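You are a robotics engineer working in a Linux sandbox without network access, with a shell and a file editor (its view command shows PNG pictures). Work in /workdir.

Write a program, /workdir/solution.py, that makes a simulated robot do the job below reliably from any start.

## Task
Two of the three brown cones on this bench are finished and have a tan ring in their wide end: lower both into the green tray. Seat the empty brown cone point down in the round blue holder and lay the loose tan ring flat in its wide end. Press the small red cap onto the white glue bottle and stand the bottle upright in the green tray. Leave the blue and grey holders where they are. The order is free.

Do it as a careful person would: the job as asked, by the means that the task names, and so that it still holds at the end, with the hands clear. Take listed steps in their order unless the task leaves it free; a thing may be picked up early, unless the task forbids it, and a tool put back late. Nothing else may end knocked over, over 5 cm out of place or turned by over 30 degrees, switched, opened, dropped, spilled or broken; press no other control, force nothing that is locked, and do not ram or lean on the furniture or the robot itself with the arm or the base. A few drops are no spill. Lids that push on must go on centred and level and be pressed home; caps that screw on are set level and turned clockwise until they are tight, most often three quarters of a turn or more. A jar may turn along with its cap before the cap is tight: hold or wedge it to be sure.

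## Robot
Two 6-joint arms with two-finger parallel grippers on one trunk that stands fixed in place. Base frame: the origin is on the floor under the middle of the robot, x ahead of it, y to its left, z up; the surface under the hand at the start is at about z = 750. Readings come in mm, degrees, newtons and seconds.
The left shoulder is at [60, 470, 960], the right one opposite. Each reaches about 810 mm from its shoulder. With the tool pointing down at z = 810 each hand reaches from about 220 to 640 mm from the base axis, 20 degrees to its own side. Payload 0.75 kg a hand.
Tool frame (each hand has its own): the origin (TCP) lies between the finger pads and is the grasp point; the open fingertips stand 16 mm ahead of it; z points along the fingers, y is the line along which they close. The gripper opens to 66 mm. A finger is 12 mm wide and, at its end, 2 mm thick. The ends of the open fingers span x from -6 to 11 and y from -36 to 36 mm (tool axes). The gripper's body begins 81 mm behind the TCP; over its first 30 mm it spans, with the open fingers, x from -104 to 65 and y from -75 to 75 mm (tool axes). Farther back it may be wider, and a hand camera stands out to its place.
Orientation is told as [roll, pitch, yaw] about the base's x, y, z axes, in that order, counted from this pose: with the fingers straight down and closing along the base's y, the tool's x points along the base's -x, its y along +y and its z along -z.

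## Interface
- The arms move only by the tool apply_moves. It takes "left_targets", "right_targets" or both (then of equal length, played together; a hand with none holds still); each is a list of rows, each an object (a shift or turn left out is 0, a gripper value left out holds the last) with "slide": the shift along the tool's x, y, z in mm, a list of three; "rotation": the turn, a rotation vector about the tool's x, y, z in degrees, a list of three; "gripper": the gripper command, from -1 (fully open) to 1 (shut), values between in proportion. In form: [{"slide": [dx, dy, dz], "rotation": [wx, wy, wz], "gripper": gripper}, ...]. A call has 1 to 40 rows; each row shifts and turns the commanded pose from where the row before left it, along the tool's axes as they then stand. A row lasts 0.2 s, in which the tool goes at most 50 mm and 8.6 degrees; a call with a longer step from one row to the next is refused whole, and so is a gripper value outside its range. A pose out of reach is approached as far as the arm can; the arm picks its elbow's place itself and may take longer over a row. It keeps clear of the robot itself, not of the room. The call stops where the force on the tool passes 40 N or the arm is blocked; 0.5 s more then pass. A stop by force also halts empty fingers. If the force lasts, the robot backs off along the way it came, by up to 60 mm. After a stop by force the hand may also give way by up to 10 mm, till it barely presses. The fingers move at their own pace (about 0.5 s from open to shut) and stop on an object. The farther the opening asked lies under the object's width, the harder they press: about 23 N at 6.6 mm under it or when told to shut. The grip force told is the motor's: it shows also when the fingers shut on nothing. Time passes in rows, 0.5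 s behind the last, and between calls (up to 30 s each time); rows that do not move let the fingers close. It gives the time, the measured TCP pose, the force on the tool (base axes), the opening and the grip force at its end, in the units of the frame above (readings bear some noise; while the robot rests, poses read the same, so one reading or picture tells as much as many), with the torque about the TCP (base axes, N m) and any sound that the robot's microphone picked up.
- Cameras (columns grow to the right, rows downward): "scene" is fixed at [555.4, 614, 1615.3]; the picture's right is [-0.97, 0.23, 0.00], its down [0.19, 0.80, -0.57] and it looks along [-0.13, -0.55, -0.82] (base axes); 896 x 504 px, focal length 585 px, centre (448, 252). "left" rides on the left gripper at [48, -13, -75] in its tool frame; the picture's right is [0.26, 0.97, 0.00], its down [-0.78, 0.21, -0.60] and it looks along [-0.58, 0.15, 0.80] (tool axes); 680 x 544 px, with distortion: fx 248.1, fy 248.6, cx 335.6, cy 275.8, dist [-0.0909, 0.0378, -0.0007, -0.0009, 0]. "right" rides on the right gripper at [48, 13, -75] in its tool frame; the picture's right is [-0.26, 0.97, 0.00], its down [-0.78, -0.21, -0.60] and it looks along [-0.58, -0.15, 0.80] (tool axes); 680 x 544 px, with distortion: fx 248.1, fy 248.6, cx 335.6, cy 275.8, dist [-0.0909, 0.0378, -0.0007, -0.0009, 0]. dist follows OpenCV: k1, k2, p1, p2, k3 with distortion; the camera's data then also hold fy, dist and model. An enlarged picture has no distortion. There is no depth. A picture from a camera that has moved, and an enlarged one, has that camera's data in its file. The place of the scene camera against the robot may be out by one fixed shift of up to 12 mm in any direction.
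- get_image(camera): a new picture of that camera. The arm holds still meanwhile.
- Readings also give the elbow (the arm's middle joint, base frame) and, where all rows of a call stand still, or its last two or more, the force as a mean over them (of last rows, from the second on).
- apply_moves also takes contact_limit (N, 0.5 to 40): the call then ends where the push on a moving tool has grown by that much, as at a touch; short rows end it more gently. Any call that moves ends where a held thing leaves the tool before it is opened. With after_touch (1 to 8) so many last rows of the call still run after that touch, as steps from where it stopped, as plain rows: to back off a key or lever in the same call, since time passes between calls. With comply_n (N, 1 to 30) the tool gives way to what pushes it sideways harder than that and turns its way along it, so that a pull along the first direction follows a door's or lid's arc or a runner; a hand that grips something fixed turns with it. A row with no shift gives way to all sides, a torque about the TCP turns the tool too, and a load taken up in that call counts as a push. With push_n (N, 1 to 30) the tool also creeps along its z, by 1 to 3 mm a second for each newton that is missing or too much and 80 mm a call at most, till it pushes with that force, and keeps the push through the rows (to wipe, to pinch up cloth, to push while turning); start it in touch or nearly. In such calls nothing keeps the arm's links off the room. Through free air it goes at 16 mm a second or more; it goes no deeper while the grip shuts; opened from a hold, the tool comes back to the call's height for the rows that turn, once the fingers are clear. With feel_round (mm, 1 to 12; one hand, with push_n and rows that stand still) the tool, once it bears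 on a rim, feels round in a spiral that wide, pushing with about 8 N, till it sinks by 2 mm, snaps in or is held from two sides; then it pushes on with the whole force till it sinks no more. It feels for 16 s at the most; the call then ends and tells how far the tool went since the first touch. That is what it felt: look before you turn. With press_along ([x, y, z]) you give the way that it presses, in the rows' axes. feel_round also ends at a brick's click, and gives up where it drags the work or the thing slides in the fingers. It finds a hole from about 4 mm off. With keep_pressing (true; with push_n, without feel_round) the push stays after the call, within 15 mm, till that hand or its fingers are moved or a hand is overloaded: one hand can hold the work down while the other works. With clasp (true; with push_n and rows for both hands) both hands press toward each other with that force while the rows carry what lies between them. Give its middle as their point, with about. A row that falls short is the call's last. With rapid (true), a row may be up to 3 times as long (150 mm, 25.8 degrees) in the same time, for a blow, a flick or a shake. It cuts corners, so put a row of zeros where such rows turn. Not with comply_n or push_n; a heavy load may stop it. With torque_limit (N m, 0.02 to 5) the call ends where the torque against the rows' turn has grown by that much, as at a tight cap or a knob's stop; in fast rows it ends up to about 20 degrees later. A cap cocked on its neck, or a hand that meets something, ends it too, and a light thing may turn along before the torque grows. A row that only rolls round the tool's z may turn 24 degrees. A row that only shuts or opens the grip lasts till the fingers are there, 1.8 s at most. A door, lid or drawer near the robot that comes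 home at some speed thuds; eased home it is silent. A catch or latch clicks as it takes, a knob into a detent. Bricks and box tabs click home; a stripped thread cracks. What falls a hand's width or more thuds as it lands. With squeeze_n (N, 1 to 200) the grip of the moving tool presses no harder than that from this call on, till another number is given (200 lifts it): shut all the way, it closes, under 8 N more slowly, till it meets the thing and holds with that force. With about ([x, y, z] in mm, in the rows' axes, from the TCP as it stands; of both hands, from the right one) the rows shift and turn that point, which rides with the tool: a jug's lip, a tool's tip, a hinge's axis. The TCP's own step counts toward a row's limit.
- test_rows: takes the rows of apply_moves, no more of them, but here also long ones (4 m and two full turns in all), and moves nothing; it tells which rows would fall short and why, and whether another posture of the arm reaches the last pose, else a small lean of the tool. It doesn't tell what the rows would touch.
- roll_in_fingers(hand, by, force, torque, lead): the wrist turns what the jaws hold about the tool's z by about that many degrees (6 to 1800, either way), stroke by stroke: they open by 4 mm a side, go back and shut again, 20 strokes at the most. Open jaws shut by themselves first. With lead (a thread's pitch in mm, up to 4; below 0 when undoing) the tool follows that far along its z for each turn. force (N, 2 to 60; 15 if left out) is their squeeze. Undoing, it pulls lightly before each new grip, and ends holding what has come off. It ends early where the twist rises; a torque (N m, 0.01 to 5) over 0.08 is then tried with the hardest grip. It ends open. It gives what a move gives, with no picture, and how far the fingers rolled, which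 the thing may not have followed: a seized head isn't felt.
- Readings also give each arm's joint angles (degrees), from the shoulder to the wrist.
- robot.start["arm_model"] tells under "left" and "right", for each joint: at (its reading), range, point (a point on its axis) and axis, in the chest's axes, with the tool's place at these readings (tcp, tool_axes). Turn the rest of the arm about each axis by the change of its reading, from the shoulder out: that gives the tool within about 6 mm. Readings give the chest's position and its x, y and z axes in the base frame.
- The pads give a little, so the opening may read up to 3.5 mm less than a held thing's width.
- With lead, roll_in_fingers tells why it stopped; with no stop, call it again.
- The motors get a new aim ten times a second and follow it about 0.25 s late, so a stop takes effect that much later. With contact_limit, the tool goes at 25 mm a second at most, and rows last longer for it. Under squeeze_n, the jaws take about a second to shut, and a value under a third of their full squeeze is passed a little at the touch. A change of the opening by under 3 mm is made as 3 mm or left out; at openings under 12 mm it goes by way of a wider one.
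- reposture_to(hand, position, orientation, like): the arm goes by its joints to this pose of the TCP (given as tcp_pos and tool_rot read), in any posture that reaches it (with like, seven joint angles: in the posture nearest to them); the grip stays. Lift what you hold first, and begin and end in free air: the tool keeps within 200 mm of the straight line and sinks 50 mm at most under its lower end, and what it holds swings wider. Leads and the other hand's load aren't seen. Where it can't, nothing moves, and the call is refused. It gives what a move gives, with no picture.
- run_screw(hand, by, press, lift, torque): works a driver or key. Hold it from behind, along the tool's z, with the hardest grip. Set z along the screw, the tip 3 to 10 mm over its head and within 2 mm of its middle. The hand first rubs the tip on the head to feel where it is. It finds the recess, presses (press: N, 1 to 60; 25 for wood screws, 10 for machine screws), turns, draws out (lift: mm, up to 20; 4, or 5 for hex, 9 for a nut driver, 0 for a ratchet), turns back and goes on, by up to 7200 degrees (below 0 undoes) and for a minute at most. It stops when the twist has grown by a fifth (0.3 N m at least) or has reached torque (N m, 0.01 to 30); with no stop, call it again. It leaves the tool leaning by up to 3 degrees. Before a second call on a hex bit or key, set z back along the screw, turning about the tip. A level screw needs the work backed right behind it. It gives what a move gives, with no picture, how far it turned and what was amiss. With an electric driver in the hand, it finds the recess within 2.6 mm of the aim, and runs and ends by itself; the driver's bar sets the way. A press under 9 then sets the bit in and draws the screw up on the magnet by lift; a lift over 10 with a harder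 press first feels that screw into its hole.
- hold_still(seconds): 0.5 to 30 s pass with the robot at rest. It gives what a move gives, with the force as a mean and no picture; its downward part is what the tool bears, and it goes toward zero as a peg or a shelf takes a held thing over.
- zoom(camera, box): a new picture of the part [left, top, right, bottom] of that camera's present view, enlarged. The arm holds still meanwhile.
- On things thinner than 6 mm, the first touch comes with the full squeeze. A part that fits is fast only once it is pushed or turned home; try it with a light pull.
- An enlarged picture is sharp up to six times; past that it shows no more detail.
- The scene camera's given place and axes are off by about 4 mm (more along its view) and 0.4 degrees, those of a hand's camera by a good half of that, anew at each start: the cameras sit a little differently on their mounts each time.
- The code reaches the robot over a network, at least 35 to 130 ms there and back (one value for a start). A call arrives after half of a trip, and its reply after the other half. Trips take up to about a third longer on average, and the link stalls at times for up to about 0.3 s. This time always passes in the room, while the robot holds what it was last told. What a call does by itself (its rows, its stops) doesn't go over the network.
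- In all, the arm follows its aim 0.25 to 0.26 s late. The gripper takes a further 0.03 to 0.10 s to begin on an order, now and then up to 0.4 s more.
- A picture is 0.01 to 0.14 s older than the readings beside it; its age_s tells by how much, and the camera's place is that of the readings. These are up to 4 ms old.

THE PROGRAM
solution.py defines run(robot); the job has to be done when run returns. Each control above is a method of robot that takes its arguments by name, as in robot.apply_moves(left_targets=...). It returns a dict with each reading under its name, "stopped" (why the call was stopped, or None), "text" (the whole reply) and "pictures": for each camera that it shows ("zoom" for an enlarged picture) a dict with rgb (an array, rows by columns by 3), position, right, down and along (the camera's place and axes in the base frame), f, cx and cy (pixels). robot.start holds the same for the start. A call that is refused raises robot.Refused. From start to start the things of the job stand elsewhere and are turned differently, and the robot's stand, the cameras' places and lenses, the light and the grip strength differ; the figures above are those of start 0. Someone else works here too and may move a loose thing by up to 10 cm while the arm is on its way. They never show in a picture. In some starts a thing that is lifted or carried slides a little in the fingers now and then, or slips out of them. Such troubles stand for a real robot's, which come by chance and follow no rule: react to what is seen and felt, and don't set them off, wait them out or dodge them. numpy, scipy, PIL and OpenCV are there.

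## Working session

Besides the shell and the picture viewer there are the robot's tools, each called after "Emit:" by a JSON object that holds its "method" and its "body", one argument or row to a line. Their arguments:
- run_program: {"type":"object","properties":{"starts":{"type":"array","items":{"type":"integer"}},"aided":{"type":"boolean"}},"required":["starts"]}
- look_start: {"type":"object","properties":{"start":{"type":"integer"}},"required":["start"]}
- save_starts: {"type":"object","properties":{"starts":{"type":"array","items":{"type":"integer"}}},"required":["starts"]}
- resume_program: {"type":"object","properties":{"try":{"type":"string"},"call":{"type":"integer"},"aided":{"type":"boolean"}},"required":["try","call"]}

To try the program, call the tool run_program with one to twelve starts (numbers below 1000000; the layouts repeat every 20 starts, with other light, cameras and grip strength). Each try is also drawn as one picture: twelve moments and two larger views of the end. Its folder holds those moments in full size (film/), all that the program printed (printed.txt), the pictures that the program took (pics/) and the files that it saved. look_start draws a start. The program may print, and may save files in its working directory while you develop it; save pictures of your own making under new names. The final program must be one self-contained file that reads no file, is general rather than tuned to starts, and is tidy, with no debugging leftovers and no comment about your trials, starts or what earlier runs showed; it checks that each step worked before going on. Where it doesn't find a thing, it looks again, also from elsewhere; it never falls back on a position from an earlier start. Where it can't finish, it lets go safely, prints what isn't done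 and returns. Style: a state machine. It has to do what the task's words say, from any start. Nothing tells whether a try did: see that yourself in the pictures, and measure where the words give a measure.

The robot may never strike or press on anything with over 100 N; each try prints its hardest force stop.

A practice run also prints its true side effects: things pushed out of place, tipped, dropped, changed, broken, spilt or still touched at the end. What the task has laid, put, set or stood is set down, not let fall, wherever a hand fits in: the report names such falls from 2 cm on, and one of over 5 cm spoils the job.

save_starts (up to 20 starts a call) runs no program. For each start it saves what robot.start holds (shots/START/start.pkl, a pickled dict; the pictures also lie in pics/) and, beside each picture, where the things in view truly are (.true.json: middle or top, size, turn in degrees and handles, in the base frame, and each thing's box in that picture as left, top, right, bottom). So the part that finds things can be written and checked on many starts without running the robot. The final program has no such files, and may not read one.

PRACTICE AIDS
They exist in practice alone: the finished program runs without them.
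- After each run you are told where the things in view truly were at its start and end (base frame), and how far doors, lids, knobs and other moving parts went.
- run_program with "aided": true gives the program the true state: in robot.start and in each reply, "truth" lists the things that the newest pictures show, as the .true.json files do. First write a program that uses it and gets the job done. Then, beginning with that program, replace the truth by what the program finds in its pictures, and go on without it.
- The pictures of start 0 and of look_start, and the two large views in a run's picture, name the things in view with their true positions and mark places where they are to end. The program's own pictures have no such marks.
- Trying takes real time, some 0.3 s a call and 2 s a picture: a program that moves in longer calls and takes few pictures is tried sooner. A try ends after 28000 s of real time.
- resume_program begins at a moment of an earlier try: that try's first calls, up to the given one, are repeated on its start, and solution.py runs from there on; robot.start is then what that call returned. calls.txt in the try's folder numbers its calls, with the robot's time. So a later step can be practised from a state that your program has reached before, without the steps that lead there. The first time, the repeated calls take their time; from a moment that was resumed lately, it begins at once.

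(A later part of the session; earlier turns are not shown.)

```bash
cd /workdir && cat src/c_vision.py src/d_arm.py
```

```text
# ---------------------------------------------------------------- vision

# Ranges of log(red / green), log(blue / green) and log brightness, all against the bench top.
COLOURS = {
    "brown": ((0.16, 0.95), (-0.28, 0.35), (-3.4, -0.45)),
    "tan": ((0.10, 0.55), (-0.85, -0.13), (-1.9, 0.35)),
    "blue": ((-1.2, -0.14), (0.25, 1.1), (-2.6, 0.2)),
    "green": ((-1.5, -0.30), (-0.55, 0.02), (-2.6, 0.4)),
    "red": ((0.85, 3.0), (-0.5, 0.6), (-3.0, 0.0)),
    "grey": ((-0.2, 0.08), (-0.03, 0.25), (-1.7, -0.15)),
    "white": ((-0.2, 0.2), (-0.2, 0.3), (-1.2, 0.9)),
    "bench": ((-0.15, 0.2), (-0.2, 0.15), (-1.2, 0.9)),
    "black": ((-0.35, 0.2), (-0.3, 0.5), (-5.0, -0.9)),
}
COLOUR_SOFTNESS = (0.07, 0.07, 0.3)
PALE = {"white": 0.08, "grey": 0.12}


def sample(image, uv):
    uv = np.asarray(uv, np.float32)
    flat = uv.reshape(len(uv), -1, 2)
    values = cv2.remap(image, flat, None, cv2.INTER_LINEAR, borderMode=cv2.BORDER_REPLICATE)
    return values.reshape(uv.shape[:-1] + image.shape[2:])


def bench_colour(rgb):
    """The colour of the pale bench top, which fills much of any overview."""
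    pixels = cv2.blur(rgb, (5, 5))[::3, ::3].reshape(-1, 3).astype(float) + 1
    tint = np.log(pixels / pixels[:, 1:2])
    pale = ((np.abs(tint[:, 0]) < 0.2) & (np.abs(tint[:, 2] + 0.08) < 0.25)
            & (pixels[:, 1] > 90) & (pixels.max(1) < 235))
    if pale.sum() < 200:
        return np.array([160.0, 165.0, 150.0])
    return np.exp(np.median(tint[pale], axis=0)) * np.percentile(pixels[pale, 1], 60)


def camera_pose(picture):
    axes = np.c_[picture["right"], picture["down"], picture["along"]]
    return pose(picture["position"], Rotation.from_matrix(axes).as_matrix())


class View:
    """A picture and the camera that took it. Blinds are things that only hide others."""

    def __init__(self, picture, camera, white, blinds=()):
        self.camera, self.blinds = camera, list(blinds)
        self.f = np.array([picture["f"], picture.get("fy", picture["f"])])
        self.c = np.array([picture["cx"], picture["cy"]])
        self.dist = np.array(picture.get("dist", np.zeros(5)), float)
        self.rgb = picture["rgb"]
        self.size = np.array(self.rgb.shape[1::-1])
        balanced = (cv2.GaussianBlur(self.rgb.astype(np.float32), (0, 0), 0.7) + 1.5) / white.astype(np.float32)
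        self.tone = np.sqrt(balanced)
        logs = np.log(balanced)
        self.features = (logs[..., 0] - logs[..., 1], logs[..., 2] - logs[..., 1], logs[..., 1])
        self.maps = {}

    def likeness(self, colour, blur=0):
        """For each pixel, from 0 to 1, how well it fits the colour."""
        if (colour, blur) not in self.maps:
            if blur:
                result = cv2.GaussianBlur(self.likeness(colour), (0, 0), blur)
            else:
                result = np.ones(self.rgb.shape[:2], np.float32)
                for value, (low, high), soft in zip(self.features, COLOURS[colour], COLOUR_SOFTNESS):
                    result *= np.clip(np.minimum(value - low, high - value) / soft + 0.5, 0, 1)
                if colour in PALE:
                    result *= np.clip(0.15 + self.coolness / PALE[colour], 0, 1)
            self.maps[colour, blur] = result
        return self.maps[colour, blur]

    def coolness(self):
        """How much bluer each pixel is than the bench around it; this tells pale things from the bench."""
        cool, pale = self.features[1] - 0.5 * self.features[0], self.likeness("bench")
        sums = [cv2.blur(cv2.blur(image, (121, 121)), (121, 121)) for image in (cool * pale, pale)]
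        overall = (cool * pale).sum() / (pale.sum() + 1)
        return cv2.GaussianBlur(cool, (0, 0), 0.8) - (sums[0] + 0.2 * overall) / (sums[1] + 0.2)

    def project(self, points):
        """Pixels of the points, and which of them lie in the picture."""
        q = apply(inverse(self.camera.T), points)
        x, y = (q[..., k] / np.maximum(q[..., 2], 1.0) for k in (0, 1))
        r2 = x * x + y * y
        k1, k2, p1, p2 = self.dist[:4]
        near = np.minimum(r2, 3.0)
        radial = 1 + k1 * near + k2 * near ** 2
        u = (x * radial + 2 * p1 * x * y + p2 * (r2 + 2 * x * x)) * self.f[0] + self.c[0]
        v = (y * radial + 2 * p2 * x * y + p1 * (r2 + 2 * y * y)) * self.f[1] + self.c[1]
        inside = (q[..., 2] > 10) & (r2 < 3.0) & (u > 3) & (v > 3) & (u < self.size[0] - 4) & (v < self.size[1] - 4)
        return np.stack([u, v], -1), inside

    def pixel(self, point):
        """The size of a pixel at the point, in mm."""
        return np.linalg.norm(point - self.camera.position, axis=-1) / self.f[0]

    def hidden(self, points, things, colour=None):
        """Which points lie behind one of the things, or in front of one of this colour."""
        eye, hidden = self.camera.position, np.zeros(len(points), bool)
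        rays = unit(points - eye)
        for thing in things:
            way = thing.middle - eye
            if (way @ way - np.maximum(rays @ way, 0) ** 2 < thing.shape.radius ** 2).any():
                back = inverse(thing.T)
                limit = np.inf if thing.shape.colour == colour else 1.0
                hidden |= thing.shape.hides(apply(back, eye), apply(back, points), limit)
        return hidden

    def covers(self, thing):
        way = apply(inverse(self.camera.T), thing.middle)
        return (np.abs(way[:2]) - 1.6 * thing.shape.radius < 0.6 * self.size / self.f * way[2]).all()


def spread(ends, out, spacing):
    """Evenly spaced points on the edges, each with its edge's outward direction."""
    reach = np.r_[0, np.cumsum(np.linalg.norm(ends[:, 1] - ends[:, 0], axis=1))]
    n = int(np.clip(reach[-1] / spacing, 8, 160))
    at = (np.arange(n) + 0.5) * reach[-1] / n
    k = np.searchsorted(reach, at) - 1
    t = ((at - reach[k]) / (reach[k + 1] - reach[k]))[:, None]
    return ends[k, 0] * (1 - t) + ends[k, 1] * t, out[k]


def silhouette(shape, eye, spacing):
    """Points on the edges that bound the shape and its hole, with directions off the shape."""
    points, outs = [np.zeros((0, 3))], [np.zeros((0, 3))]
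    for part in shape.parts:
        ends, out = part.outline(eye)
        if len(ends):
            p, out = spread(ends, out, spacing)
            free = np.ones(len(p), bool)
            for other in shape.parts:
                if other is not part:
                    free &= np.isinf(other.entry(eye, p + 0.3 * out - eye))
            points.append(p[free])
            outs.append(out[free])
    for rim, other in zip(shape.hole, shape.hole[::-1]):
        ends = np.stack([rim, np.roll(rim, -1, axis=0)], axis=1)
        out = unit(np.cross(ends[:, 0] - eye, ends[:, 1] - eye))
        out *= np.sign(((rim.mean(0) - rim) * out).sum(1))[:, None]
        p, out = spread(ends, out, spacing / 2)
        across = eye + (p - eye) * (other[0, 2] - eye[2]) / (rim[0, 2] - eye[2] + 1e-9)
        free = np.linalg.norm(across[:, :2], axis=1) < np.linalg.norm(other[0, :2])
        points.append(p[free])
        outs.append(out[free])
    return np.vstack(points), np.vstack(outs)


class Outline:
    """Points on a thing's outline that the view should show, given what else is there."""

    def __init__(self, view, thing, others=()):
        self.view, self.colour = view, thing.shape.colour
        self.eye, T = view.camera.position, thing.T
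        points, outs = silhouette(thing.shape, apply(inverse(T), self.eye), max(2.5 * view.pixel(thing.middle), 1.0))
        self.total = max(len(points), 1)
        points, outs = apply(T, points), outs @ T[:3, :3].T
        keep = view.project(points)[1]
        margin = 2.0 * view.pixel(points[keep])[:, None] * outs[keep]
        probes = np.vstack([points[keep] + margin, points[keep] - margin])
        keep[keep] = ~view.hidden(probes, [o for o in others if o is not thing], self.colour).reshape(2, -1).any(0)
        self.points, outs = points[keep], outs[keep]
        self.count = len(self.points)
        uv = view.project(self.points + 0.1 * np.eye(4, 3)[:, None])[0]
        self.uv, self.slope = uv[3], np.moveaxis(uv[:3] - uv[3], 0, -1) / 0.1
        along = np.einsum("nij,nj->ni", self.slope, np.cross(outs, self.points - self.eye))
        normal = unit(along[:, ::-1] * [1, -1])
        self.normal = normal * np.sign(np.einsum("ni,nij,nj->n", normal, self.slope, outs))[:, None]
        self.pixels_per_mm = np.linalg.norm(np.einsum("ni,nij->nj", self.normal, self.slope), axis=1)

    def flow(self):
        """How each point moves in the picture with a small nudge about the base's origin."""
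        return np.concatenate([self.slope, np.radians(np.cross(self.points[:, None], self.slope))], axis=2)

    def measure(self, reach):
        """How far outward the true edge lies at each point, and how sure that is."""
        offsets = np.arange(-reach - 3, reach + 3.1, 0.5)
        uv = self.uv[:, None] + offsets[:, None] * self.normal[:, None]
        sideways = self.normal[:, None, ::-1] * [1, -1]
        tone = sum(sample(self.view.tone, uv + k * sideways) for k in (-1, 0, 1)) / 3
        like = sum(sample(self.view.likeness(self.colour), uv + k * sideways) for k in (-1, 0, 1)) / 3
        step = np.linalg.norm(tone[:, 7:-5] - tone[:, 5:-7], axis=-1)
        inner = np.maximum(like[:, 3:-11], like[:, 1:-13])
        outer = np.minimum(like[:, 11:-3], like[:, 13:-1])
        if self.colour in PALE:
            step = np.hypot(step, 0.05 * np.maximum(like[:, 5:-7] - like[:, 7:-5], 0))
            trust, faint = (0.2 + 0.8 * inner) * (1 - 0.5 * outer), 0.015
        else:
            trust, faint = inner * (1 - 0.85 * outer), 0.04
        offsets, before, at, after = offsets[7:-7], step[:, :-2], step[:, 1:-1], step[:, 2:]
        worth = trust * at ** 2 / (at ** 2 + faint ** 2) * (at >= before) * (at > after)
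        liking = worth * (at + 0.02) ** 0.3 * np.exp(-0.5 * (offsets / reach) ** 2)
        peaks = offsets + 0.5 * np.clip(0.5 * (after - before) / np.maximum(2 * at - before - after, 1e-6), -0.5, 0.5)
        best = np.arange(self.count), liking.argmax(1)
        return peaks[best], worth[best]

    def agreement(self):
        """From 0 to 1, how well the picture bears the outline out."""
        if self.count < 8:
            return 0.0
        offset, worth = self.measure(4)
        return float(np.mean(np.minimum(1.5 * worth, 1) * np.exp(-(offset / (1 + 0.5 * self.pixels_per_mm)) ** 4)))


class Fit:
    """Corrects a belief so that the outlines of some things meet the edges in one view."""

    def __init__(self, belief, view, things, others):
        self.belief, self.view, self.things = belief, view, list(things)
        self.others = self.things + [o for o in others if o not in self.things] + view.blinds
        self.before = [(owner, dict(vars(owner))) for owner in belief.spans]
        self.root = np.linalg.cholesky(belief.covariance)
        self.moved = np.zeros(len(self.root))
        self.remaining = np.eye(len(self.root))

    def outlines(self):
        """Each outline in sight, with how its points move for each unit of the belief's doubt."""
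        camera = self.belief.levers(self.view.camera)
        for thing in self.things:
            outline = Outline(self.view, thing, self.others)
            if outline.count >= 8:
                yield outline, outline.flow() @ ((self.belief.levers(thing) - camera) @ self.root)

    def step(self, step):
        self.moved += step
        self.belief.correct(self.root @ step)

    def search(self):
        """Lays the outlines roughly on their colours, where the doubt is too wide for edges."""
        found = [(o, flow, slice(None, None, max(1, o.count // 36))) for o, flow in self.outlines()
                 if o.colour != "black"]
        if not found:
            return
        flows = np.vstack([np.vstack(flow[some]) for _, flow, some in found])
        sizes, ways = np.linalg.svd(flows / np.sqrt(len(flows) / 2), full_matrices=False)[1:]
        ways, random = ways[:6], np.random.default_rng(0)
        mean, scatter = np.zeros(6), 1.2 * np.eye(6)
        for blur in (8, 5, 3, 2, 2):
            if sizes[0] < max(blur, 3):
                continue
            tries = mean + random.standard_normal((800, 6)) @ scatter.T
            tries[0] = mean
            score = -0.01 * ((tries + ways @ self.moved) ** 2).sum(1)
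            for outline, flow, some in found:
                uv = outline.uv[some] + np.moveaxis(flow[some] @ ways.T @ tries.T, -1, 0)
                like, depth = self.view.likeness(outline.colour, blur), 0.8 * blur * outline.normal[some]
                contrast = sample(like, uv - depth) - sample(like, uv + depth)
                score += contrast.mean(1) * min(1.0, outline.count / 40)
            best = tries[np.argsort(-score)[:32]]
            mean = best[:8].mean(0)
            scatter = 1.2 * np.linalg.cholesky(np.cov(best.T) + 1e-4 * np.eye(6))
        self.step(mean @ ways)

    def refine(self, reaches=(10, 6, 4, 3)):
        """Robust least squares. Each outline may also swell and shift a little, as no model is exact."""
        n = len(self.moved)
        for reach in reaches:
            found = list(self.outlines())
            if not found:
                break
            rows, offsets, worths, noises = [], [], [], []
            for k, (outline, flow) in enumerate(found):
                noise = 0.4 + 0.2 * outline.pixels_per_mm
                own = np.zeros((outline.count, len(found), 3))
                own[:, k] = noise[:, None] * np.c_[np.ones(outline.count), 0.5 * outline.normal]
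                rows.append(np.c_[np.einsum("ni,nij->nj", outline.normal, flow), own.reshape(outline.count, -1)])
                offset, worth = outline.measure(reach)
                offsets.append(offset)
                worths.append(worth * min(1.0, 20.0 / outline.count))
                noises.append(noise)
            J, offset, worth, noise = (np.concatenate(x) for x in (rows, offsets, worths, noises))
            step, moved = np.zeros(J.shape[1]), np.r_[self.moved, np.zeros(3 * len(found))]
            for width in (reach, reach / 2, reach / 3, reach / 4):
                weight = worth / noise ** 2 / (1 + ((offset - J @ step) / np.maximum(width, noise)) ** 2) ** 2
                information = J.T @ (J * weight[:, None]) + np.eye(len(step))
                step = np.linalg.solve(information, J.T @ (weight * offset) - moved)
            self.remaining = np.linalg.inv(information)[:n, :n]
            self.step(step[:n])
        for thing in self.things:
            outline = Outline(self.view, thing, self.others)
            thing.seen, thing.quality = outline.count / outline.total, outline.agreement()

    def keep(self):
        covariance = self.root @ self.remaining @ self.root.T
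        self.belief.covariance = (covariance + covariance.T) / 2 + 1e-9 * np.eye(len(covariance))

    def undo(self):
        for owner, state in self.before:
            vars(owner).update(state, **{key: vars(owner)[key] for key in ("seen", "quality") if key in state})
< truncated lines 290-299 >
                    corners = np.clip(uv, -5000, 5000).round().astype(np.int32)
                    cv2.fillConvexPoly(like, cv2.convexHull(corners), 0.0)
    return like


def hunches(view, thing, others, rests, low, high):
    """Poses, best first, at which the thing's outline would fall on edges of its colour."""
    shape = thing.shape
    step = max(2.5, shape.radius / 15)
    grid = step * (box(range(20), range(20), (9.5,)) - 9.5)
    corners = box(*[(-10 * step - shape.radius / 2, 10 * step + shape.radius / 2)] * 2, (0, shape.height))
    like = unexplained(view, shape.colour, others)
    found, blurred = [], {}
    for x, y in itertools.product(*(np.arange(a + 10 * step, b + 10 * step, 20 * step) for a, b in zip(low, high))):
        anchor = np.array([x, y, BENCH_Z])
        uv, inside = view.project(anchor + np.r_[corners, grid[::21]])
        if not inside.any():
            continue
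        (left, top), (right, bottom) = np.clip([uv.min(0), uv.max(0)], 0, view.size).astype(int)
        if like[top:bottom, left:right].sum() * view.pixel(anchor) ** 2 < 0.1 * shape.radius ** 2:
            continue
        blur = int(np.clip(round(0.5 * step / view.pixel(anchor)), 1, 8))
        if blur not in blurred:
            blurred[blur] = cv2.GaussianBlur(like, (0, 0), 0.8 * blur)
        for rest in rests:
            outline = Outline(view, thing.at(shifted(rest, anchor)))
            if outline.count < 8:
                continue
            some = slice(None, None, max(1, outline.count // 28))
            uv, inside = view.project(outline.points[some] + grid[:, None])
            inner, outer = (sample(blurred[blur], uv + side * blur * outline.normal[some]) for side in (-1.3, 1.3))
            score = ((inner - outer) * inside).mean(1) * np.sqrt(outline.count / outline.total)
            found.append((score.max(), shifted(rest, anchor + grid[score.argmax()])))
    best = []
    for score, T in sorted(found, key=lambda item: -item[0]):
        alike = sum(np.linalg.norm(apply(T, shape.centre) - apply(B, shape.centre)) < shape.radius / 2 for B in best)
        if score > 0.08 and alike < 4 and len(best) < 12:
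            best.append(T)
    return best


def merit(thing):
    return thing.quality * min(1.0, 0.4 + thing.seen) * (thing.seen > 0.2)


def astray(thing):
    return thing.seen > 0.15 and thing.quality < 0.3


def detect(view, thing, others, rests, low, high):
    """The thing at the pose that fits the view best, between two corners of the bench; or None."""
    others = [o for o in others if o is not thing]
    tried = []
    for T in hunches(view, thing, others, rests, low, high):
        trial, belief = thing.at(T), Belief()
        belief.restart(trial, [0.15 * thing.shape.radius + 3] * 2 + [2, 0.5, 0.5, 12])
        Fit(belief, view, [trial], others).refine((6, 4, 3))
        tried.append(trial)
        if merit(trial) > 0.9:
            break
    return max(tried, key=merit, default=None)


# ---------------------------------------------------------------- arms
# Joints: waist, shoulder, elbow, forearm roll, wrist pitch, wrist roll.

SHOULDER = np.array([60.0, 470.0, 0.0])
UPPER_ARM = np.array([59.55, 0.0, 300.0])
FOREARM = 300.0
HAND = 199.8
FULLY_OPEN = 66.0
LOWEST_JOINTS = np.array([-110, -80, 42, -165, -98, -166])
HIGHEST_JOINTS = np.array([110, 63, 165, 165, 118, 166])
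SINGULAR_PITCH = 12.0
STIFFNESS = np.array([2.0, 2.35, 2.6, 0.9, 0.6, 0.3])  # N m for each degree by which a joint trails
ARM_SLACK = np.array([1.5, 1.0, 1.0, 3.0, 3.0, 3.0, 5.0, 5.0, 4.0])
ARM_DRIFT = np.array([0.1, 0.08, 0.08, 0.3, 0.25, 0.3, 0.3, 0.3, 0.3])
MOUNT_SLACK = np.array([3.0, 3.0, 3.0, 0.25, 0.25, 0.25])


class Trouble(Exception):
    """A step did not go as planned."""


class OutOfReach(Trouble):
    """The arm has no usable posture for a pose."""


def links(shoulder, q):
    """The poses of upper arm, forearm, wrist and tool."""
    upper = pose(shoulder, rot_z(q[0]) @ rot_y(q[1]))
    fore = upper @ pose(UPPER_ARM, rot_y(q[2]))
    wrist = fore @ pose(FOREARM * UP, rot_z(q[3]) @ rot_y(q[4]))
    return upper, fore, wrist, wrist @ pose(HAND * UP, rot_z(q[5]))


def joint_levers(shoulder, q):
    """The nudge about the base's origin that a degree of each joint gives the tool."""
    upper, fore, wrist, _ = links(shoulder, q)
    axes = np.array([UP, upper[:3, 1], fore[:3, 1], fore[:3, 2], wrist[:3, 1], wrist[:3, 2]])
    points = np.array([link[:3, 3] for link in (upper, upper, fore, wrist, wrist, wrist)])
    return np.c_[np.radians(np.cross(points, axes)), axes].T


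def solutions(shoulder, T):
    """Joints for the tool poses, for both signs of the wrist pitch; NaN where out of reach."""
    way = T[..., :3, 3] - HAND * T[..., :3, 2] - shoulder
    out, length = np.hypot(way[..., 0], way[..., 1]), np.linalg.norm(UPPER_ARM)
    cosine = ((way ** 2).sum(-1) - length ** 2 - FOREARM ** 2) / (2 * length * FOREARM)
    bend = np.arccos(np.where(np.abs(cosine) < 1, cosine, np.nan))
    lean = np.arctan2(out, way[..., 2]) - np.arctan2(FOREARM * np.sin(bend), length + FOREARM * np.cos(bend))
    crank = np.arctan2(UPPER_ARM[0], UPPER_ARM[2])
    arm = np.degrees([np.arctan2(way[..., 1], way[..., 0]), lean - crank, bend + crank])
    W = rot_y(-arm[1] - arm[2]) @ rot_z(-arm[0]) @ T[..., :3, :3]
    return np.array([np.stack([*arm, *np.degrees([np.arctan2(k * W[..., 1, 2], k * W[..., 0, 2]),
                                                  k * np.arccos(np.clip(W[..., 2, 2], -1, 1)),
                                                  np.arctan2(k * W[..., 2, 1], -k * W[..., 2, 0])])], -1)
                     for k in (1, -1)])


def row(A, B):
    """The row of apply_moves that leads from pose A to pose B."""
    step = inverse(A) @ B
    return {"slide": step[:3, 3].tolist(), "rotation": to_rotvec(step[:3, :3]).tolist()}


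class Arm:
    """One arm. q holds the joints as read; T is the true tool pose, as far as pictures tell it."""

    def __init__(self, robot, side, belief):
        self.robot, self.side, self.belief = robot, side, belief
        self.outward = 1 if side == "left" else -1
        self.signs = np.array([-self.outward, 1, 1, -self.outward, 1, -self.outward])
        self.shoulder = robot.start["chest position"] + self.outward * SHOULDER * [self.outward, 1, 1]
        self.errors = np.zeros(9)
        self.extra_lead = np.zeros((3, 6))
        self.q, self.held, self.in_step = None, None, False
        belief.restart(self, ARM_SLACK)
        self.note(robot.start)
        self.command = self.q + self.lead(self.q, 0)
        self.mount = inverse(self.read(self.q)) @ camera_pose(robot.start["pictures"][side])
        self.camera = Body(self.mount, self)
        belief.restart(self.camera, MOUNT_SLACK)

    def read(self, q):
        return links(self.shoulder, q)[3]

    def true(self, q):
        return shifted(self.read(q + self.errors[:6]), self.errors[6:])

    def solve(self, T):
        """The joint readings at which the tool is truly at the poses, for both wrist postures."""
        return solutions(self.shoulder, shifted(T, -self.errors[6:])) - self.errors[:6]

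    def nearest(self, T, q):
        options = self.solve(T)
        options[:, 3::2] = q[3::2] + wrap(options[:, 3::2] - q[3::2])
        if np.isnan(options).any():
            raise OutOfReach("out of reach")
        return options[np.abs(options - q).sum(1).argmin()]

    def levers(self):
        return {self: np.c_[joint_levers(self.shoulder + self.errors[6:], self.q + self.errors[:6]), np.eye(6, 3)]}

    def correct(self, step):
        self.errors = self.errors + step
        self.T = self.true(self.q)

    def take_pose(self, T, q):
        """Adopts the joints near q that give the tool pose as read, which is finer than they are."""
        J = np.linalg.solve(lever(T[:3, 3]), joint_levers(self.shoulder, q)) * np.repeat([1, 3], 3)[:, None]
        miss = difference(T, self.read(q)) * np.repeat([1, 3], 3)
        q = q + np.linalg.solve(J.T @ J + 0.05 * np.eye(6), J.T @ miss)
        if self.q is not None:
            self.belief.loosen(self, ARM_DRIFT * np.sqrt(min(np.abs(q - self.q).max() / 30, 2)))
        self.q, self.T = q, self.true(q)

    def note(self, reply):
        R = Rotation.from_euler("xyz", reply[f"{self.side}_tool_rot"], degrees=True).as_matrix()
        joints = np.delete(reply[f"{self.side}_joint angles"], 2) * self.signs
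        self.take_pose(pose(reply[f"{self.side}_tcp_pos"], R @ FINGERS_DOWN), joints)
        self.opening = reply[f"{self.side}_opening"]
        self.reply = reply

    def blades(self, opening=None):
        half = (self.opening if opening is None else opening) / 2
        return [Thing("finger", BLADES[side], pose([0, side * half, 0]), self) for side in (1, -1)]

    def behind_blades(self, opening=None):
        half = (self.opening if opening is None else opening) / 2
        return [Thing("knuckle", KNUCKLES[side], pose([0, side * half, 0]), self) for side in (1, -1)] \
            + [Thing("palm", PALM, np.eye(4), self)]

    def hand(self, opening=None):
        return self.blades(opening) + self.behind_blades(opening) + [Thing("wrist", WRIST, np.eye(4), self)]

    def whole(self):
        upper, fore = links(self.shoulder, self.q)[:2]
        return self.hand() + [Thing("link", LINK, T) for T in (upper @ pose(UPPER_ARM * [0.4, 0, 0]), fore)]

    def lead(self, q, way):
        """How far the command must lie ahead of each joint to move it that way, or to hold it (0)."""
        upper, fore, wrist, tool = (link[:3, 3] @ level(q[0]) / 300 for link in links(np.zeros(3), q))
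        on_shoulder = 0.45 * fore + 0.4 * wrist + 0.15 * tool - upper
        on_elbow = 0.65 * wrist + 0.35 * tool - fore
        sag = np.array([0, 1.08 * on_shoulder, 0.4 * on_elbow, 0, 0, 0])
        friction = np.array([0.18, 0.55 + 0.6 * abs(on_shoulder), 0.5, 0.2, 0.35, 0.22])
        return way * friction - sag + self.extra_lead[way, np.arange(6)]

    def call(self, control, **arguments):
        try:
            reply = control(**arguments)
        except self.robot.Refused as refusal:
            raise Trouble(f"refused: {refusal}") from refusal
        self.note(reply)
        if reply["stopped"] or np.abs(self.q - self.command).max() > 15:
            self.command, self.in_step = self.q + self.lead(self.q, 0), False
            raise Trouble(f"stopped: {reply['stopped'] or 'fell short'}")
        return reply

    def send(self, commands, pace, **options):
        """Moves the command through these joint values, at most pace mm a row."""
        rows, ends = [], []
        previous = self.command
        for command in commands:
            mm, degrees = np.linalg.norm(difference(self.read(command), self.read(previous)).reshape(2, 3), axis=1)
            n = int(max(mm / pace, degrees / 6, np.abs(command - previous).max() / 7)) + 1
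            steps = np.linspace(previous, command, n + 1)
            rows += [row(self.read(a), self.read(b)) for a, b in zip(steps, steps[1:])]
            ends += list(steps[1:])
            previous = command
        for first in range(0, len(rows), 40):
            self.command = ends[:first + 40][-1]
            self.call(self.robot.apply_moves, **{f"{self.side}_targets": rows[first:first + 40]}, **options)

    def follow(self, path, learn=True):
        """Takes the joints along the path, one point a row, and leaves them at rest."""
        commands, previous = [], self.q
        total = np.abs(np.diff(np.vstack([self.q, path]), axis=0)).sum(0)
        way = np.zeros(6, int)
        for q in path:
            before, way = way, (np.sign(q - previous) * (total > [0.05, 0.05, 0.07, 0.2, 0.15, 0.4])).astype(int)
            if (way != before)[:3].any():
                commands.append(previous + self.lead(previous, way))
            commands.append(q + self.lead(q, way))
            previous = q
        self.send(commands + commands[-1:] * 2 + [previous + self.lead(previous, 0)], 45)
        if learn:
            extra = self.extra_lead[way, np.arange(6)] + 0.5 * (previous - self.q) * np.abs(way)
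            self.extra_lead[way, np.arange(6)] = np.clip(extra, -0.7, 0.7)

    def line(self, T, pace):
        """The joints on the straight way to the tool pose."""
        path = [self.q]
        for step in between(self.T, T, pace, 5):
            path.append(self.nearest(step, path[-1]))
        return np.array(path[1:])

    def swing(self, start, end, pace):
        """The joints on the straight way in joint space."""
        coarse = np.array([self.read(q)[:3, 3] for q in np.linspace(start, end, 7)])
        length = 6 * np.linalg.norm(np.diff(coarse, axis=0), axis=1).max()
        return np.linspace(start, end, int(max(length / pace, np.abs(end - start).max() / 6)) + 2)[1:]

    def miss(self, T):
        """How far the fingertips are from where they would be at the tool pose."""
        tips = box((4,), (-20, 20), (10,))
        return np.linalg.norm(apply(T, tips) - apply(self.T, tips), axis=1).max()

    def move(self, T, pace=20, tolerance=np.inf):
        """Goes straight to the tool pose and corrects itself until it is within the tolerance."""
        self.follow(self.line(T, pace))
        for _ in range(4):
            if self.miss(T) <= tolerance:
                break
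            self.follow(self.line(T, pace))
        return self.miss(T)

    def press(self, T, force):
        """Presses straight down with about this force, and eases off again.

        The soft joints would make the tool skid sideways, so each joint is given its own share of
        the load, and what the tool still strays from the vertical through T is corrected.
        """
        correction = np.zeros(6)
        for load in np.r_[np.linspace(0, force, 9)[1:], force, np.linspace(force, 0, 4)[1:]]:
            q = self.nearest(shifted(T, (self.T[2, 3] - T[2, 3]) * UP), self.q)
            correction += 0.6 * (q - self.q)
            J = np.linalg.solve(lever(T[:3, 3]), joint_levers(self.shoulder, q))
            torques = -load * np.degrees(J[2]) / 1000
            self.send([q + self.lead(q, 0) + torques / STIFFNESS + correction] * 2, 10)

    def reposture(self, q):
        command, before = q + self.lead(q, 0), self.command
        T, self.command = self.read(command), command
        try:
            self.call(self.robot.reposture_to, hand=self.side, position=T[:3, 3].tolist(),
                      orientation=Rotation.from_matrix(T[:3, :3] @ FINGERS_DOWN).as_euler("xyz", degrees=True).tolist(),
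                      like=np.insert(command * self.signs, 2, 0).tolist())
        except Trouble:
            self.command = before if self.command is command else self.command
            raise
        self.in_step = True

    def grip(self, opening, **options):
        value = float(np.clip(1 - 2 * opening / FULLY_OPEN, -1, 1))
        self.call(self.robot.apply_moves, **{f"{self.side}_targets": [{"gripper": value}, {}]}, **options)
```

```bash
cd /workdir && cat src/e_world.py
```

```text
# ---------------------------------------------------------------- what is on the bench

BENCH_LOW, BENCH_HIGH = np.array([280.0, -560.0]), np.array([800.0, 560.0])
SCENE_SLACK = np.array([8.0, 8.0, 8.0, 0.4, 0.4, 0.4])
RESTING_SLACK = np.array([8.0, 8.0, 0.3, 0.3, 0.3, 10.0])
STRAY = 150.0
CONE_SEAT = 4.0
CONE_SLOPE = 18.5
FINGER_TIP = np.array([4.0, 0.0, 16.3])


def resting(shape, R, turns):
    """The shape lying on the level with these axes, its middle over the origin, at each turn."""
    T = pose(-R @ shape.centre, R)
    return list(pose(R=rot_z(np.array(turns))) @ shifted(T, -apply(T, shape.points)[:, 2].min() * UP))


def grips(headings, dips, height, depth, cost=0.0):
    """Tool poses in a thing's frame, with the fingertips that deep past its axis at that height."""
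    axes = [aim(heading, dip) for heading in headings for dip in dips]
    return [(pose(height * UP - R @ (FINGER_TIP - depth * UP), R), cost) for R in axes]


class Kind:
    """How a kind of thing rests, as it should and after a fall, and how it is taken."""

    def __init__(self, shape, usual, fallen, sure, grips=(), opening=FULLY_OPEN, widths=(0, 0), standoff=0, lift=0):
        self.shape, self.usual, self.fallen, self.sure = shape, usual, fallen, sure
        self.grips, self.grip_costs = np.array([g[0] for g in grips]), np.array([g[1] for g in grips])
        self.opening, self.widths, self.standoff, self.lift = opening, widths, standoff, lift


ALL_ROUND, SIXTH = range(0, 360, 15), range(0, 60, 20)
UPRIGHT, OVER = np.eye(3), rot_x(180)
CONES = Kind(
    CONE, resting(CONE, UPRIGHT, SIXTH),
    resting(CONE, rot_y(90 - CONE_SLOPE) @ rot_z(-30), ALL_ROUND) + resting(CONE, OVER, SIXTH), 0.55,
    sum((grips(range(0, 360, 60), (dip,), height, 0, cost)
         for dip, height, cost in ((14, 58, 1.0), (20, 58, 0.0), (28, 57, 0.5), (35, 56, 3.0))), [])
    + grips(range(30, 360, 60), (-15, 0, 15, 25, 40, 140, 155, 165, 180, 195), 55, 10, 12.0),
    widths=(34, 63), standoff=75, lift=60)
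KINDS = {
    "tray": Kind(TRAY, resting(TRAY, UPRIGHT, range(0, 180, 10)), [], 0.4),
    "blue holder": Kind(BLUE_HOLDER, [np.eye(4)], [], 0.5),
    "grey holder": Kind(GREY_HOLDER, [np.eye(4)], [], 0.5),
    "first cone": CONES,
    "second cone": CONES,
    "empty cone": CONES,
    "ring": Kind(
        RING, resting(RING, UPRIGHT, SIXTH), resting(RING, OVER, SIXTH), 0.6,
        sum((grips(range(0, 360, 60), (dip,), 14.7, 5, abs(dip - 90) / 10) for dip in range(50, 131, 10)), []),
        widths=(52, 62), standoff=55, lift=40),
    "cap": Kind(
        CAP, [np.eye(4)], resting(CAP, rot_y(92.4), ALL_ROUND), 0.72,
        sum((grips(ALL_ROUND, (dip,), 23, 8, abs(dip - 80) / 15) for dip in (50, 60, 70, 80, 90, 105)), [])
        + grips(ALL_ROUND, (30, 45, 135, 150), 20, 2.5, 8.0),
        opening=36, widths=(5, 15), standoff=60, lift=40),
    "bottle": Kind(
        BOTTLE, resting(BOTTLE, UPRIGHT, range(0, 180, 45)), resting(BOTTLE, rot_x(90), ALL_ROUND), 0.45,
        sum((grips(ALL_ROUND, (dip,), 67.5, 4, abs(dip - 60) / 15) for dip in (30, 45, 60, 75, 90, 140)), []),
        opening=42, widths=(9, 24), standoff=75, lift=40),
}


class World:
    """The things found so far, and the cameras that keep them up to date."""

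    def __init__(self, robot):
        self.robot, self.belief, self.things = robot, Belief(), {}
        self.arms = {side: Arm(robot, side, self.belief) for side in ("left", "right")}
        self.scene = Body(camera_pose(robot.start["pictures"]["scene"]))
        self.belief.restart(self.scene, SCENE_SLACK)
        self.white = {name: bench_colour(picture["rgb"]) for name, picture in robot.start["pictures"].items()}
        self.overview = self.view("scene", robot.start["pictures"]["scene"])

    def view(self, name, picture=None):
        picture = picture or self.robot.get_image(camera=name)["pictures"][name]
        own = self.arms.get(name)
        blinds = sum((arm.behind_blades() if arm is own else arm.whole() for arm in self.arms.values()), [])
        return View(picture, own.camera if own else self.scene, self.white[name], blinds + (own.blades() if own else []))

    def zoom(self, point, span):
        """The scene camera's view of about span mm around the point."""
        whole = self.overview
        size = whole.size * np.clip(span / whole.pixel(point) / whole.size[1], 1 / 6, 1)
        corner = np.clip(whole.project(point)[0] - size / 2, 0, whole.size - size)
        frame = np.r_[corner, corner + size].astype(int).tolist()
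        return self.view("scene", self.robot.zoom(camera="scene", box=frame)["pictures"]["zoom"])

    def in_tray(self, thing):
        tray = self.things.get("tray", thing)
        return tray is not thing and (np.abs(apply(inverse(tray.T), thing.middle)[:2]) < TRAY_FLOOR[:2]).all()

    def holder_of(self, thing):
        """The holder that the thing stands in, if any."""
        holders = [t for t in self.things.values() if t.shape in (BLUE_HOLDER, GREY_HOLDER)]
        if thing.shape is CONE and tilt(thing.T) < 30:
            return next((t for t in holders if np.linalg.norm((t.position - thing.middle)[:2]) < 20), None)
        return None

    def riders(self, thing):
        return [t for t in self.things.values() if t.carrier is thing]

    def put(self, thing, slack=RESTING_SLACK):
        """Enters the thing as resting on the bench, in the tray or in a holder."""
        holder = self.holder_of(thing)
        level = BENCH_Z + (CONE_SEAT if holder else TRAY_FLOOR[2] * self.in_tray(thing))
        thing.ride(None)
        thing.local = shifted(thing.T, (level - apply(thing.T, thing.shape.points)[:, 2].min()) * UP)
        self.things[thing.name] = thing
        self.belief.restart(thing, np.maximum(slack, [0, 0, 1, 1.5, 1.5, 0]) if holder else slack)

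    def settle(self, thing):
        """Enters a thing that was let go as having come to rest in the nearest way."""
        T, middle = thing.T, thing.middle
        if tilt(T) < 30:
            rest = pose(R=rot_z(bearing(T[:3, 0])))
        else:
            rest = max(KINDS[thing.name].fallen, key=lambda rest: rest[:3, 2] @ T[:3, 2])
        thing.carrier, thing.local = None, shifted(rest, middle - apply(rest, thing.centre))
        self.put(thing)

    def mount(self, thing, host, local, slack):
        thing.carrier, thing.local = host, local
        self.belief.restart(thing, slack)

    def update(self, view):
        """Corrects everything by the view, leaving out what is not where it was thought to be."""
        for thing in self.things.values():
            thing.seen = thing.quality = 0.0
        things = [t for t in self.things.values() if view.covers(t)]
        arm = view.camera.carrier
        fingers = [b for b in view.blinds if b.name == "finger" and b.carrier is arm and not arm.held]
        for _ in range(3):
            fit = Fit(self.belief, view, things + fingers, self.things.values())
            fit.search()
            fit.search()
            fit.refine()
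            if not any(astray(t) for t in things):
                fit.keep()
                break
            fit.undo()
            things = [t for t in things if not astray(t)]
        for thing in self.things.values():
            thing.trust = 0.0 if astray(thing) and thing.seen > 0.5 else max(thing.trust, merit(thing))

    def find(self, view, name, near=None):
        """Looks for the thing in the view and adopts a find that beats what was known."""
        kind = KINDS[name]
        thing = self.things.get(name) or Thing(name, kind.shape, np.eye(4))
        others = [t for t in self.things.values() if t.carrier is not thing]
        low, high = (BENCH_LOW, BENCH_HIGH) if near is None else (near[:2] - STRAY, near[:2] + STRAY)
        to_beat = max(kind.sure, (merit(thing) if thing.seen > 0.4 else thing.trust) + 0.1)
        best = None
        for rests, handicap in ((kind.usual, 0.0), (kind.fallen * (name in self.things), 0.05)):
            found = detect(view, thing, others, rests, low, high) if rests and to_beat < 0.9 else None
            if found and merit(found) > to_beat + handicap:
                best, to_beat = found, merit(found)
        if best is None:
            return False
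        thing.local, thing.carrier, thing.trust = best.T, None, to_beat
        self.put(thing)
        fit = Fit(self.belief, view, [thing], self.things.values())
        fit.refine()
        fit.keep()
        return True

    def look(self, view):
        """Takes the view in. Returns the things that have turned up elsewhere in it."""
        self.update(view)
        gone = [t for t in self.things.values() if t.carrier is None and astray(t)]
        return [t for t in gone if self.find(view, t.name, t.middle)]

    def tan_in_mouth(self, view, cone):
        """How much tan the cone shows in its wide end; NaN if the view cannot tell."""
        points = apply(cone.T, np.vstack([loop(radius, 88) for radius in (17, 21, 25)]))
        uv, inside = view.project(points)
        inside &= ~view.hidden(points, [t for t in self.things.values() if t.carrier is not cone] + view.blinds)
        return float(sample(view.likeness("tan"), uv[inside]).mean()) if inside.mean() > 0.3 else np.nan
```

```bash
cd /workdir && cat src/f_plan.py
```

```text
# ---------------------------------------------------------------- planning

ROOMY = 30.0
CAP_SEAT = 77.0
CONE_CENTROID = 66.0
Way = collections.namedtuple("Way", "cost arm pose q")


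class Obstacles:
    """What a moving hand has to keep clear of. Fingers and load may come close to the things aimed at."""

    def __init__(self, world, arm, aimed_at=(), carried=None):
        things = [t for t in world.things.values() if carried is None or carried not in (t, t.carrier)]
        things += [part for other in world.arms.values() if other is not arm for part in other.hand()]
        clouds = [(t, apply(t.T, t.shape.cloud)) for t in things]
        self.all = cKDTree(np.vstack([cloud for _, cloud in clouds]))
        self.beside = cKDTree(np.vstack([c for t, c in clouds if t not in aimed_at and t.carrier not in aimed_at]))

    def room(self, solids, T, exact=True):
        """The room that the solids, posed in the tool frame, have at T. Inexact: of their corners only."""
        room = np.full(T.shape[:-2], ROOMY)
        for solid in solids:
            S = T @ solid.local
            points = solid.shape.corners @ np.swapaxes(S[..., :3, :3], -1, -2) + S[..., None, :3, 3]
            bulky = solid.name in ("palm", "wrist")
            tree = self.all if bulky else self.beside
            if exact:
                near = tree.data[tree.query_ball_point(apply(S, solid.centre), solid.shape.radius + ROOMY)]
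                gap = min(part.gap(apply(inverse(S), near), ROOMY) for part in solid.shape.parts)
            else:
                gap = tree.query(points, distance_upper_bound=ROOMY)[0].min(-1)
            room = np.minimum(room, np.minimum(gap, PLATFORM.depths(points).min(-1)) + (0 if bulky else 4))
            if solid.shape.colour == "black":
                room = np.minimum(room, points[..., 2].min(-1) - BENCH_Z + (0 if bulky else 6))
        return room


def load_of(world, thing, grip):
    """The thing and what rides on it, as solids in the tool frame."""
    return [thing.at(inverse(grip))] + [t.at(inverse(grip) @ t.local) for t in world.riders(thing)]


def postures(arm, runs):
    """The best joints for each run of tool poses, and how awkward they are (infinite if unusable)."""
    q = arm.solve(runs)
    usable = ((q > LOWEST_JOINTS) & (q < HIGHEST_JOINTS)).all((-1, -2)) \
        & (np.abs(q[..., 4]) > SINGULAR_PITCH).all(-1) & (np.ptp(q, axis=-2) < 50).all(-1)
    cost = (0.15 * np.maximum(70 - q[..., 2], 0) + 0.25 * np.maximum(28 - np.abs(q[..., 4]), 0)
            + 0.01 * np.abs(q[..., 3]) + 0.05 * np.maximum(np.abs(q[..., 3]) - 100, 0) + 0.005 * np.abs(q[..., 5]))
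    cost = np.where(usable, cost.max(-1), np.inf)
    best = cost.argmin(0), np.arange(len(runs))
    return q[best], cost[best]


def backed(T, distance):
    return shifted(T, -distance * T[..., :3, 2])


def cramp(room):
    return np.where(room < 6, np.inf, 0.2 * np.maximum(25 - room, 0) + 0.6 * np.maximum(12 - room, 0))


def ways(arm, poses, runs, costs, bound, room):
    """The poses whose runs the arm can make, cheapest first. The exact room is only reckoned when needed."""
    q, awkward = postures(arm, runs)
    costs = costs + awkward
    usable = np.flatnonzero(costs < np.inf)
    queue = sorted((cost, False, k) for cost, k in zip(costs[usable] + cramp(bound(runs[usable])), usable))[:150]
    while queue and queue[0][0] < np.inf:
        cost, checked, k = heapq.heappop(queue)
        if checked:
            yield Way(cost, arm, poses[k], q[k, 0])
        else:
            heapq.heappush(queue, (costs[k] + cramp(room(poses[k], runs[k])), True, k))


def picks(world, arm, thing):
    """Ways to take the thing; their poses are the tool's in the thing's frame."""
    kind, holder = KINDS[thing.name], world.holder_of(thing) or thing
    T = thing.T @ kind.grips
    runs = np.stack([backed(T, kind.standoff), backed(T, kind.standoff / 2), T, shifted(T, kind.lift * UP)], 1)
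    around, lifting = Obstacles(world, arm, [thing, holder]), Obstacles(world, arm, [holder], thing)
    hand = arm.hand(kind.opening)

    def room(grip, run):
        return min(*(around.room(hand, T) for T in run[:3]), lifting.room(hand + load_of(world, thing, grip), run[3]))

    costs = kind.grip_costs + np.where(T[:, 2, 2] > -0.2, np.inf, 0)
    return ways(arm, kind.grips, runs, costs, lambda runs: around.room(hand, runs[:, 2], False), room)


def tray_places(world, thing, grip):
    """Poses in the tray's frame at which to let the thing go, with the cost of falling and crowding."""
    tray, turns = world.things["tray"], rot_z(np.array(ALL_ROUND))
    if thing.shape is CONE:
        R = (turns[:, None, None] @ rot_y(np.array([80, 71, 62]))[:, None] @ turns).reshape(-1, 3, 3)
        centroid, gap = CONE_CENTROID, 2.0
    else:
        R, centroid, gap = turns, 30.0, 0.0
    R = R[(R @ grip[:3, 2])[:, 2] < -0.45]
    points = R @ (thing.shape.points - centroid * UP).T
    low, high = points.min(2), points.max(2)
    spots = box(range(-80, 81, 20), range(-100, 101, 20), (TRAY_FLOOR[2],))[:, None]
    to_wall = (TRAY_FLOOR - np.maximum(spots + high, -spots - low))[..., :2].min(-1)
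    on_bench = apply(tray.T, spots)
    taken = [t.middle for t in world.things.values() if t is not thing and t.shape in (CONE, BOTTLE)]
    for cone in (world.things.get(name) for name in ("first cone", "second cone")):
        if cone and cone is not thing and thing.shape is CONE and not world.in_tray(cone):
            shoulder = min((arm.shoulder for arm in world.arms.values()), key=lambda s: np.linalg.norm(s - cone.middle))
            taken.append(0.25 * tray.position + 0.75 * on_bench[np.linalg.norm(on_bench - shoulder, axis=-1).argmin(), 0])
    apart = np.linalg.norm((on_bench - taken)[..., :2], axis=-1).min(1, keepdims=True)
    costs = (0.4 * (low[:, 2].max(initial=-np.inf) - low[:, 2]) + 0.1 * np.maximum(25 - to_wall, 0)
             + 0.12 * np.maximum(110 - apart, 0) + 2 * (1 + (R @ grip[:3, 2])[:, 2]))
    usable = (to_wall > 8) & (apart > 50)
    return pose(spots + (gap - low[:, 2:]) * UP - centroid * R[:, :, 2], R)[usable], costs[usable]


def seats(thing, grip):
    """Poses in its host's frame at which to let the thing go, with the cost of meeting a socket askew."""
    if thing.shape is RING:
        tips = apply(grip, BLADE_POINTS)[:, 2].min()
        return pose((CONE.height + 3 - tips) * UP, rot_z(np.arange(0, 360, 60))), 0.0
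    turns = np.arange(0, 360, 10)
    if thing.shape is CAP:
        return pose(CAP_SEAT * UP, rot_z(turns)), 0.0
    askew = np.abs(wrap(turns, 60))
    return pose((CONE_SEAT + 1 + askew[:, None] / 4) * UP, rot_z(turns)), 0.8 * askew


def hover_height(thing, host):
    return 65.0 if host.shape in (TRAY, BLUE_HOLDER) else 35.0 if thing.shape is RING else 55.0


def places(world, arm, thing, host, grip):
    """Ways to bring the thing, held with this grip, to its host; their poses are in the host's frame."""
    kind = KINDS[thing.name]
    poses, costs = tray_places(world, thing, grip) if host.shape is TRAY else seats(thing, grip)
    T = host.T @ poses @ grip
    runs = np.stack([shifted(T, hover_height(thing, host) * UP), T, backed(T, kind.standoff)], 1)
    around = Obstacles(world, arm, [] if host.shape is TRAY else [host], thing)
    hand = arm.hand(kind.opening)
    loaded = hand + load_of(world, thing, grip)

    def room(_, run):
        return min(around.room(loaded, run[0]), around.room(loaded, run[1]), around.room(hand, run[2]))

    return ways(arm, poses, runs, costs, lambda runs: around.room(loaded, runs[:, 1], False), room)


def plan_transfer(world, thing, host):
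    """The way of taking the thing that serves best for the whole transfer, or None."""
    best, lowest, feasible = None, np.inf, 0
    options = heapq.merge(*(picks(world, arm, thing) for arm in world.arms.values()), key=lambda way: way.cost)
    for pick in itertools.islice(options, 80):
        if pick.cost >= lowest or feasible >= (8 if host.shape is TRAY else 40):
            break
        place = next(places(world, pick.arm, thing, host, pick.pose), None)
        feasible += place is not None
        if place and pick.cost + place.cost < lowest:
            best, lowest = pick, pick.cost + place.cost
    return best and best._replace(cost=lowest)


def raised(arm, q, height):
    """The joints with the shoulder drawn back until the tool is at least that high."""
    for lift in range(0, 60, 2):
        lifted = q - lift * np.eye(6)[1]
        if arm.true(lifted)[2, 3] >= height:
            break
    return lifted


def stretches(arm, start, end):
    """The joint path, cut in two where the wrist would straighten, which rows cannot pass."""
    if start[4] * end[4] > 0:
        return [arm.swing(start, end, 40)]
    straight = start + (end - start) * start[4] / (start[4] - end[4])
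    bend = 0.8 * SINGULAR_PITCH * np.sign(end[4]) * np.eye(6)[4]
    return [arm.swing(start, straight - bend, 40), np.vstack([straight + bend, arm.swing(straight + bend, end, 40)])]


def travel(world, arm, goal):
    """Takes the arm to these joints: up, across above everything, and down."""
    solids = arm.hand() + (load_of(world, arm.held, inverse(arm.held.local)) if arm.held else [])
    obstacles = Obstacles(world, arm, carried=arm.held)
    for height in range(900, 1200, 30):
        start, end = raised(arm, arm.q, height), raised(arm, goal, height)
        across = stretches(arm, start, end)
        if all(obstacles.room(solids, arm.true(q)) >= ROOMY for q in np.vstack(across)):
            break
    else:
        raise Trouble("no clear way")
    up = arm.swing(arm.q, start, 30) if start[1] < arm.q[1] else np.zeros((0, 6))
    if not arm.in_step:
        if len(up):
            arm.follow(up)
        arm.reposture(start)
    else:
        across[0] = np.vstack([up, across[0]])
    across[-1] = np.vstack([across[-1], arm.swing(end, goal, 25)])
    arm.follow(across[0])
    for stretch in across[1:]:
        arm.reposture(stretch[0])
        arm.follow(stretch[1:])


def park(world, arm):
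    """Folds the arm back over the robot's own platform, out of the way and out of the picture."""
    T = pose(arm.shoulder + 265 * level(-60 * arm.outward) + 90 * UP, aim(-60 * arm.outward, 85))
    goal = solutions(arm.shoulder, T)[0]
    if np.abs(goal - arm.q).max() > 5:
        travel(world, arm, goal)


def go(world, arm, goal):
    """Takes the arm to these joints once the other one is out of the way."""
    for other in world.arms.values():
        if other is not arm:
            park(world, other)
    travel(world, arm, goal)


def lookout(point, arms):
    """An arm and its joints from which its camera overlooks the point."""
    options = []
    for arm in arms:
        axes = [aim(bearing(point - arm.shoulder), dip) for dip in (68, 60, 75, 50)]
        q, cost = postures(arm, np.array([[backed(pose(point + 40 * UP, R), 190 / -R[2, 2])] for R in axes]))
        cost = cost + np.arange(len(axes)) + np.linalg.norm(point - arm.shoulder) / 100
        options.append((cost.min(), arm, q[cost.argmin(), 0]))
    cost, arm, q = min(options, key=lambda option: option[0])
    if np.isinf(cost):
        raise OutOfReach("no view of that place")
    return arm, q
```

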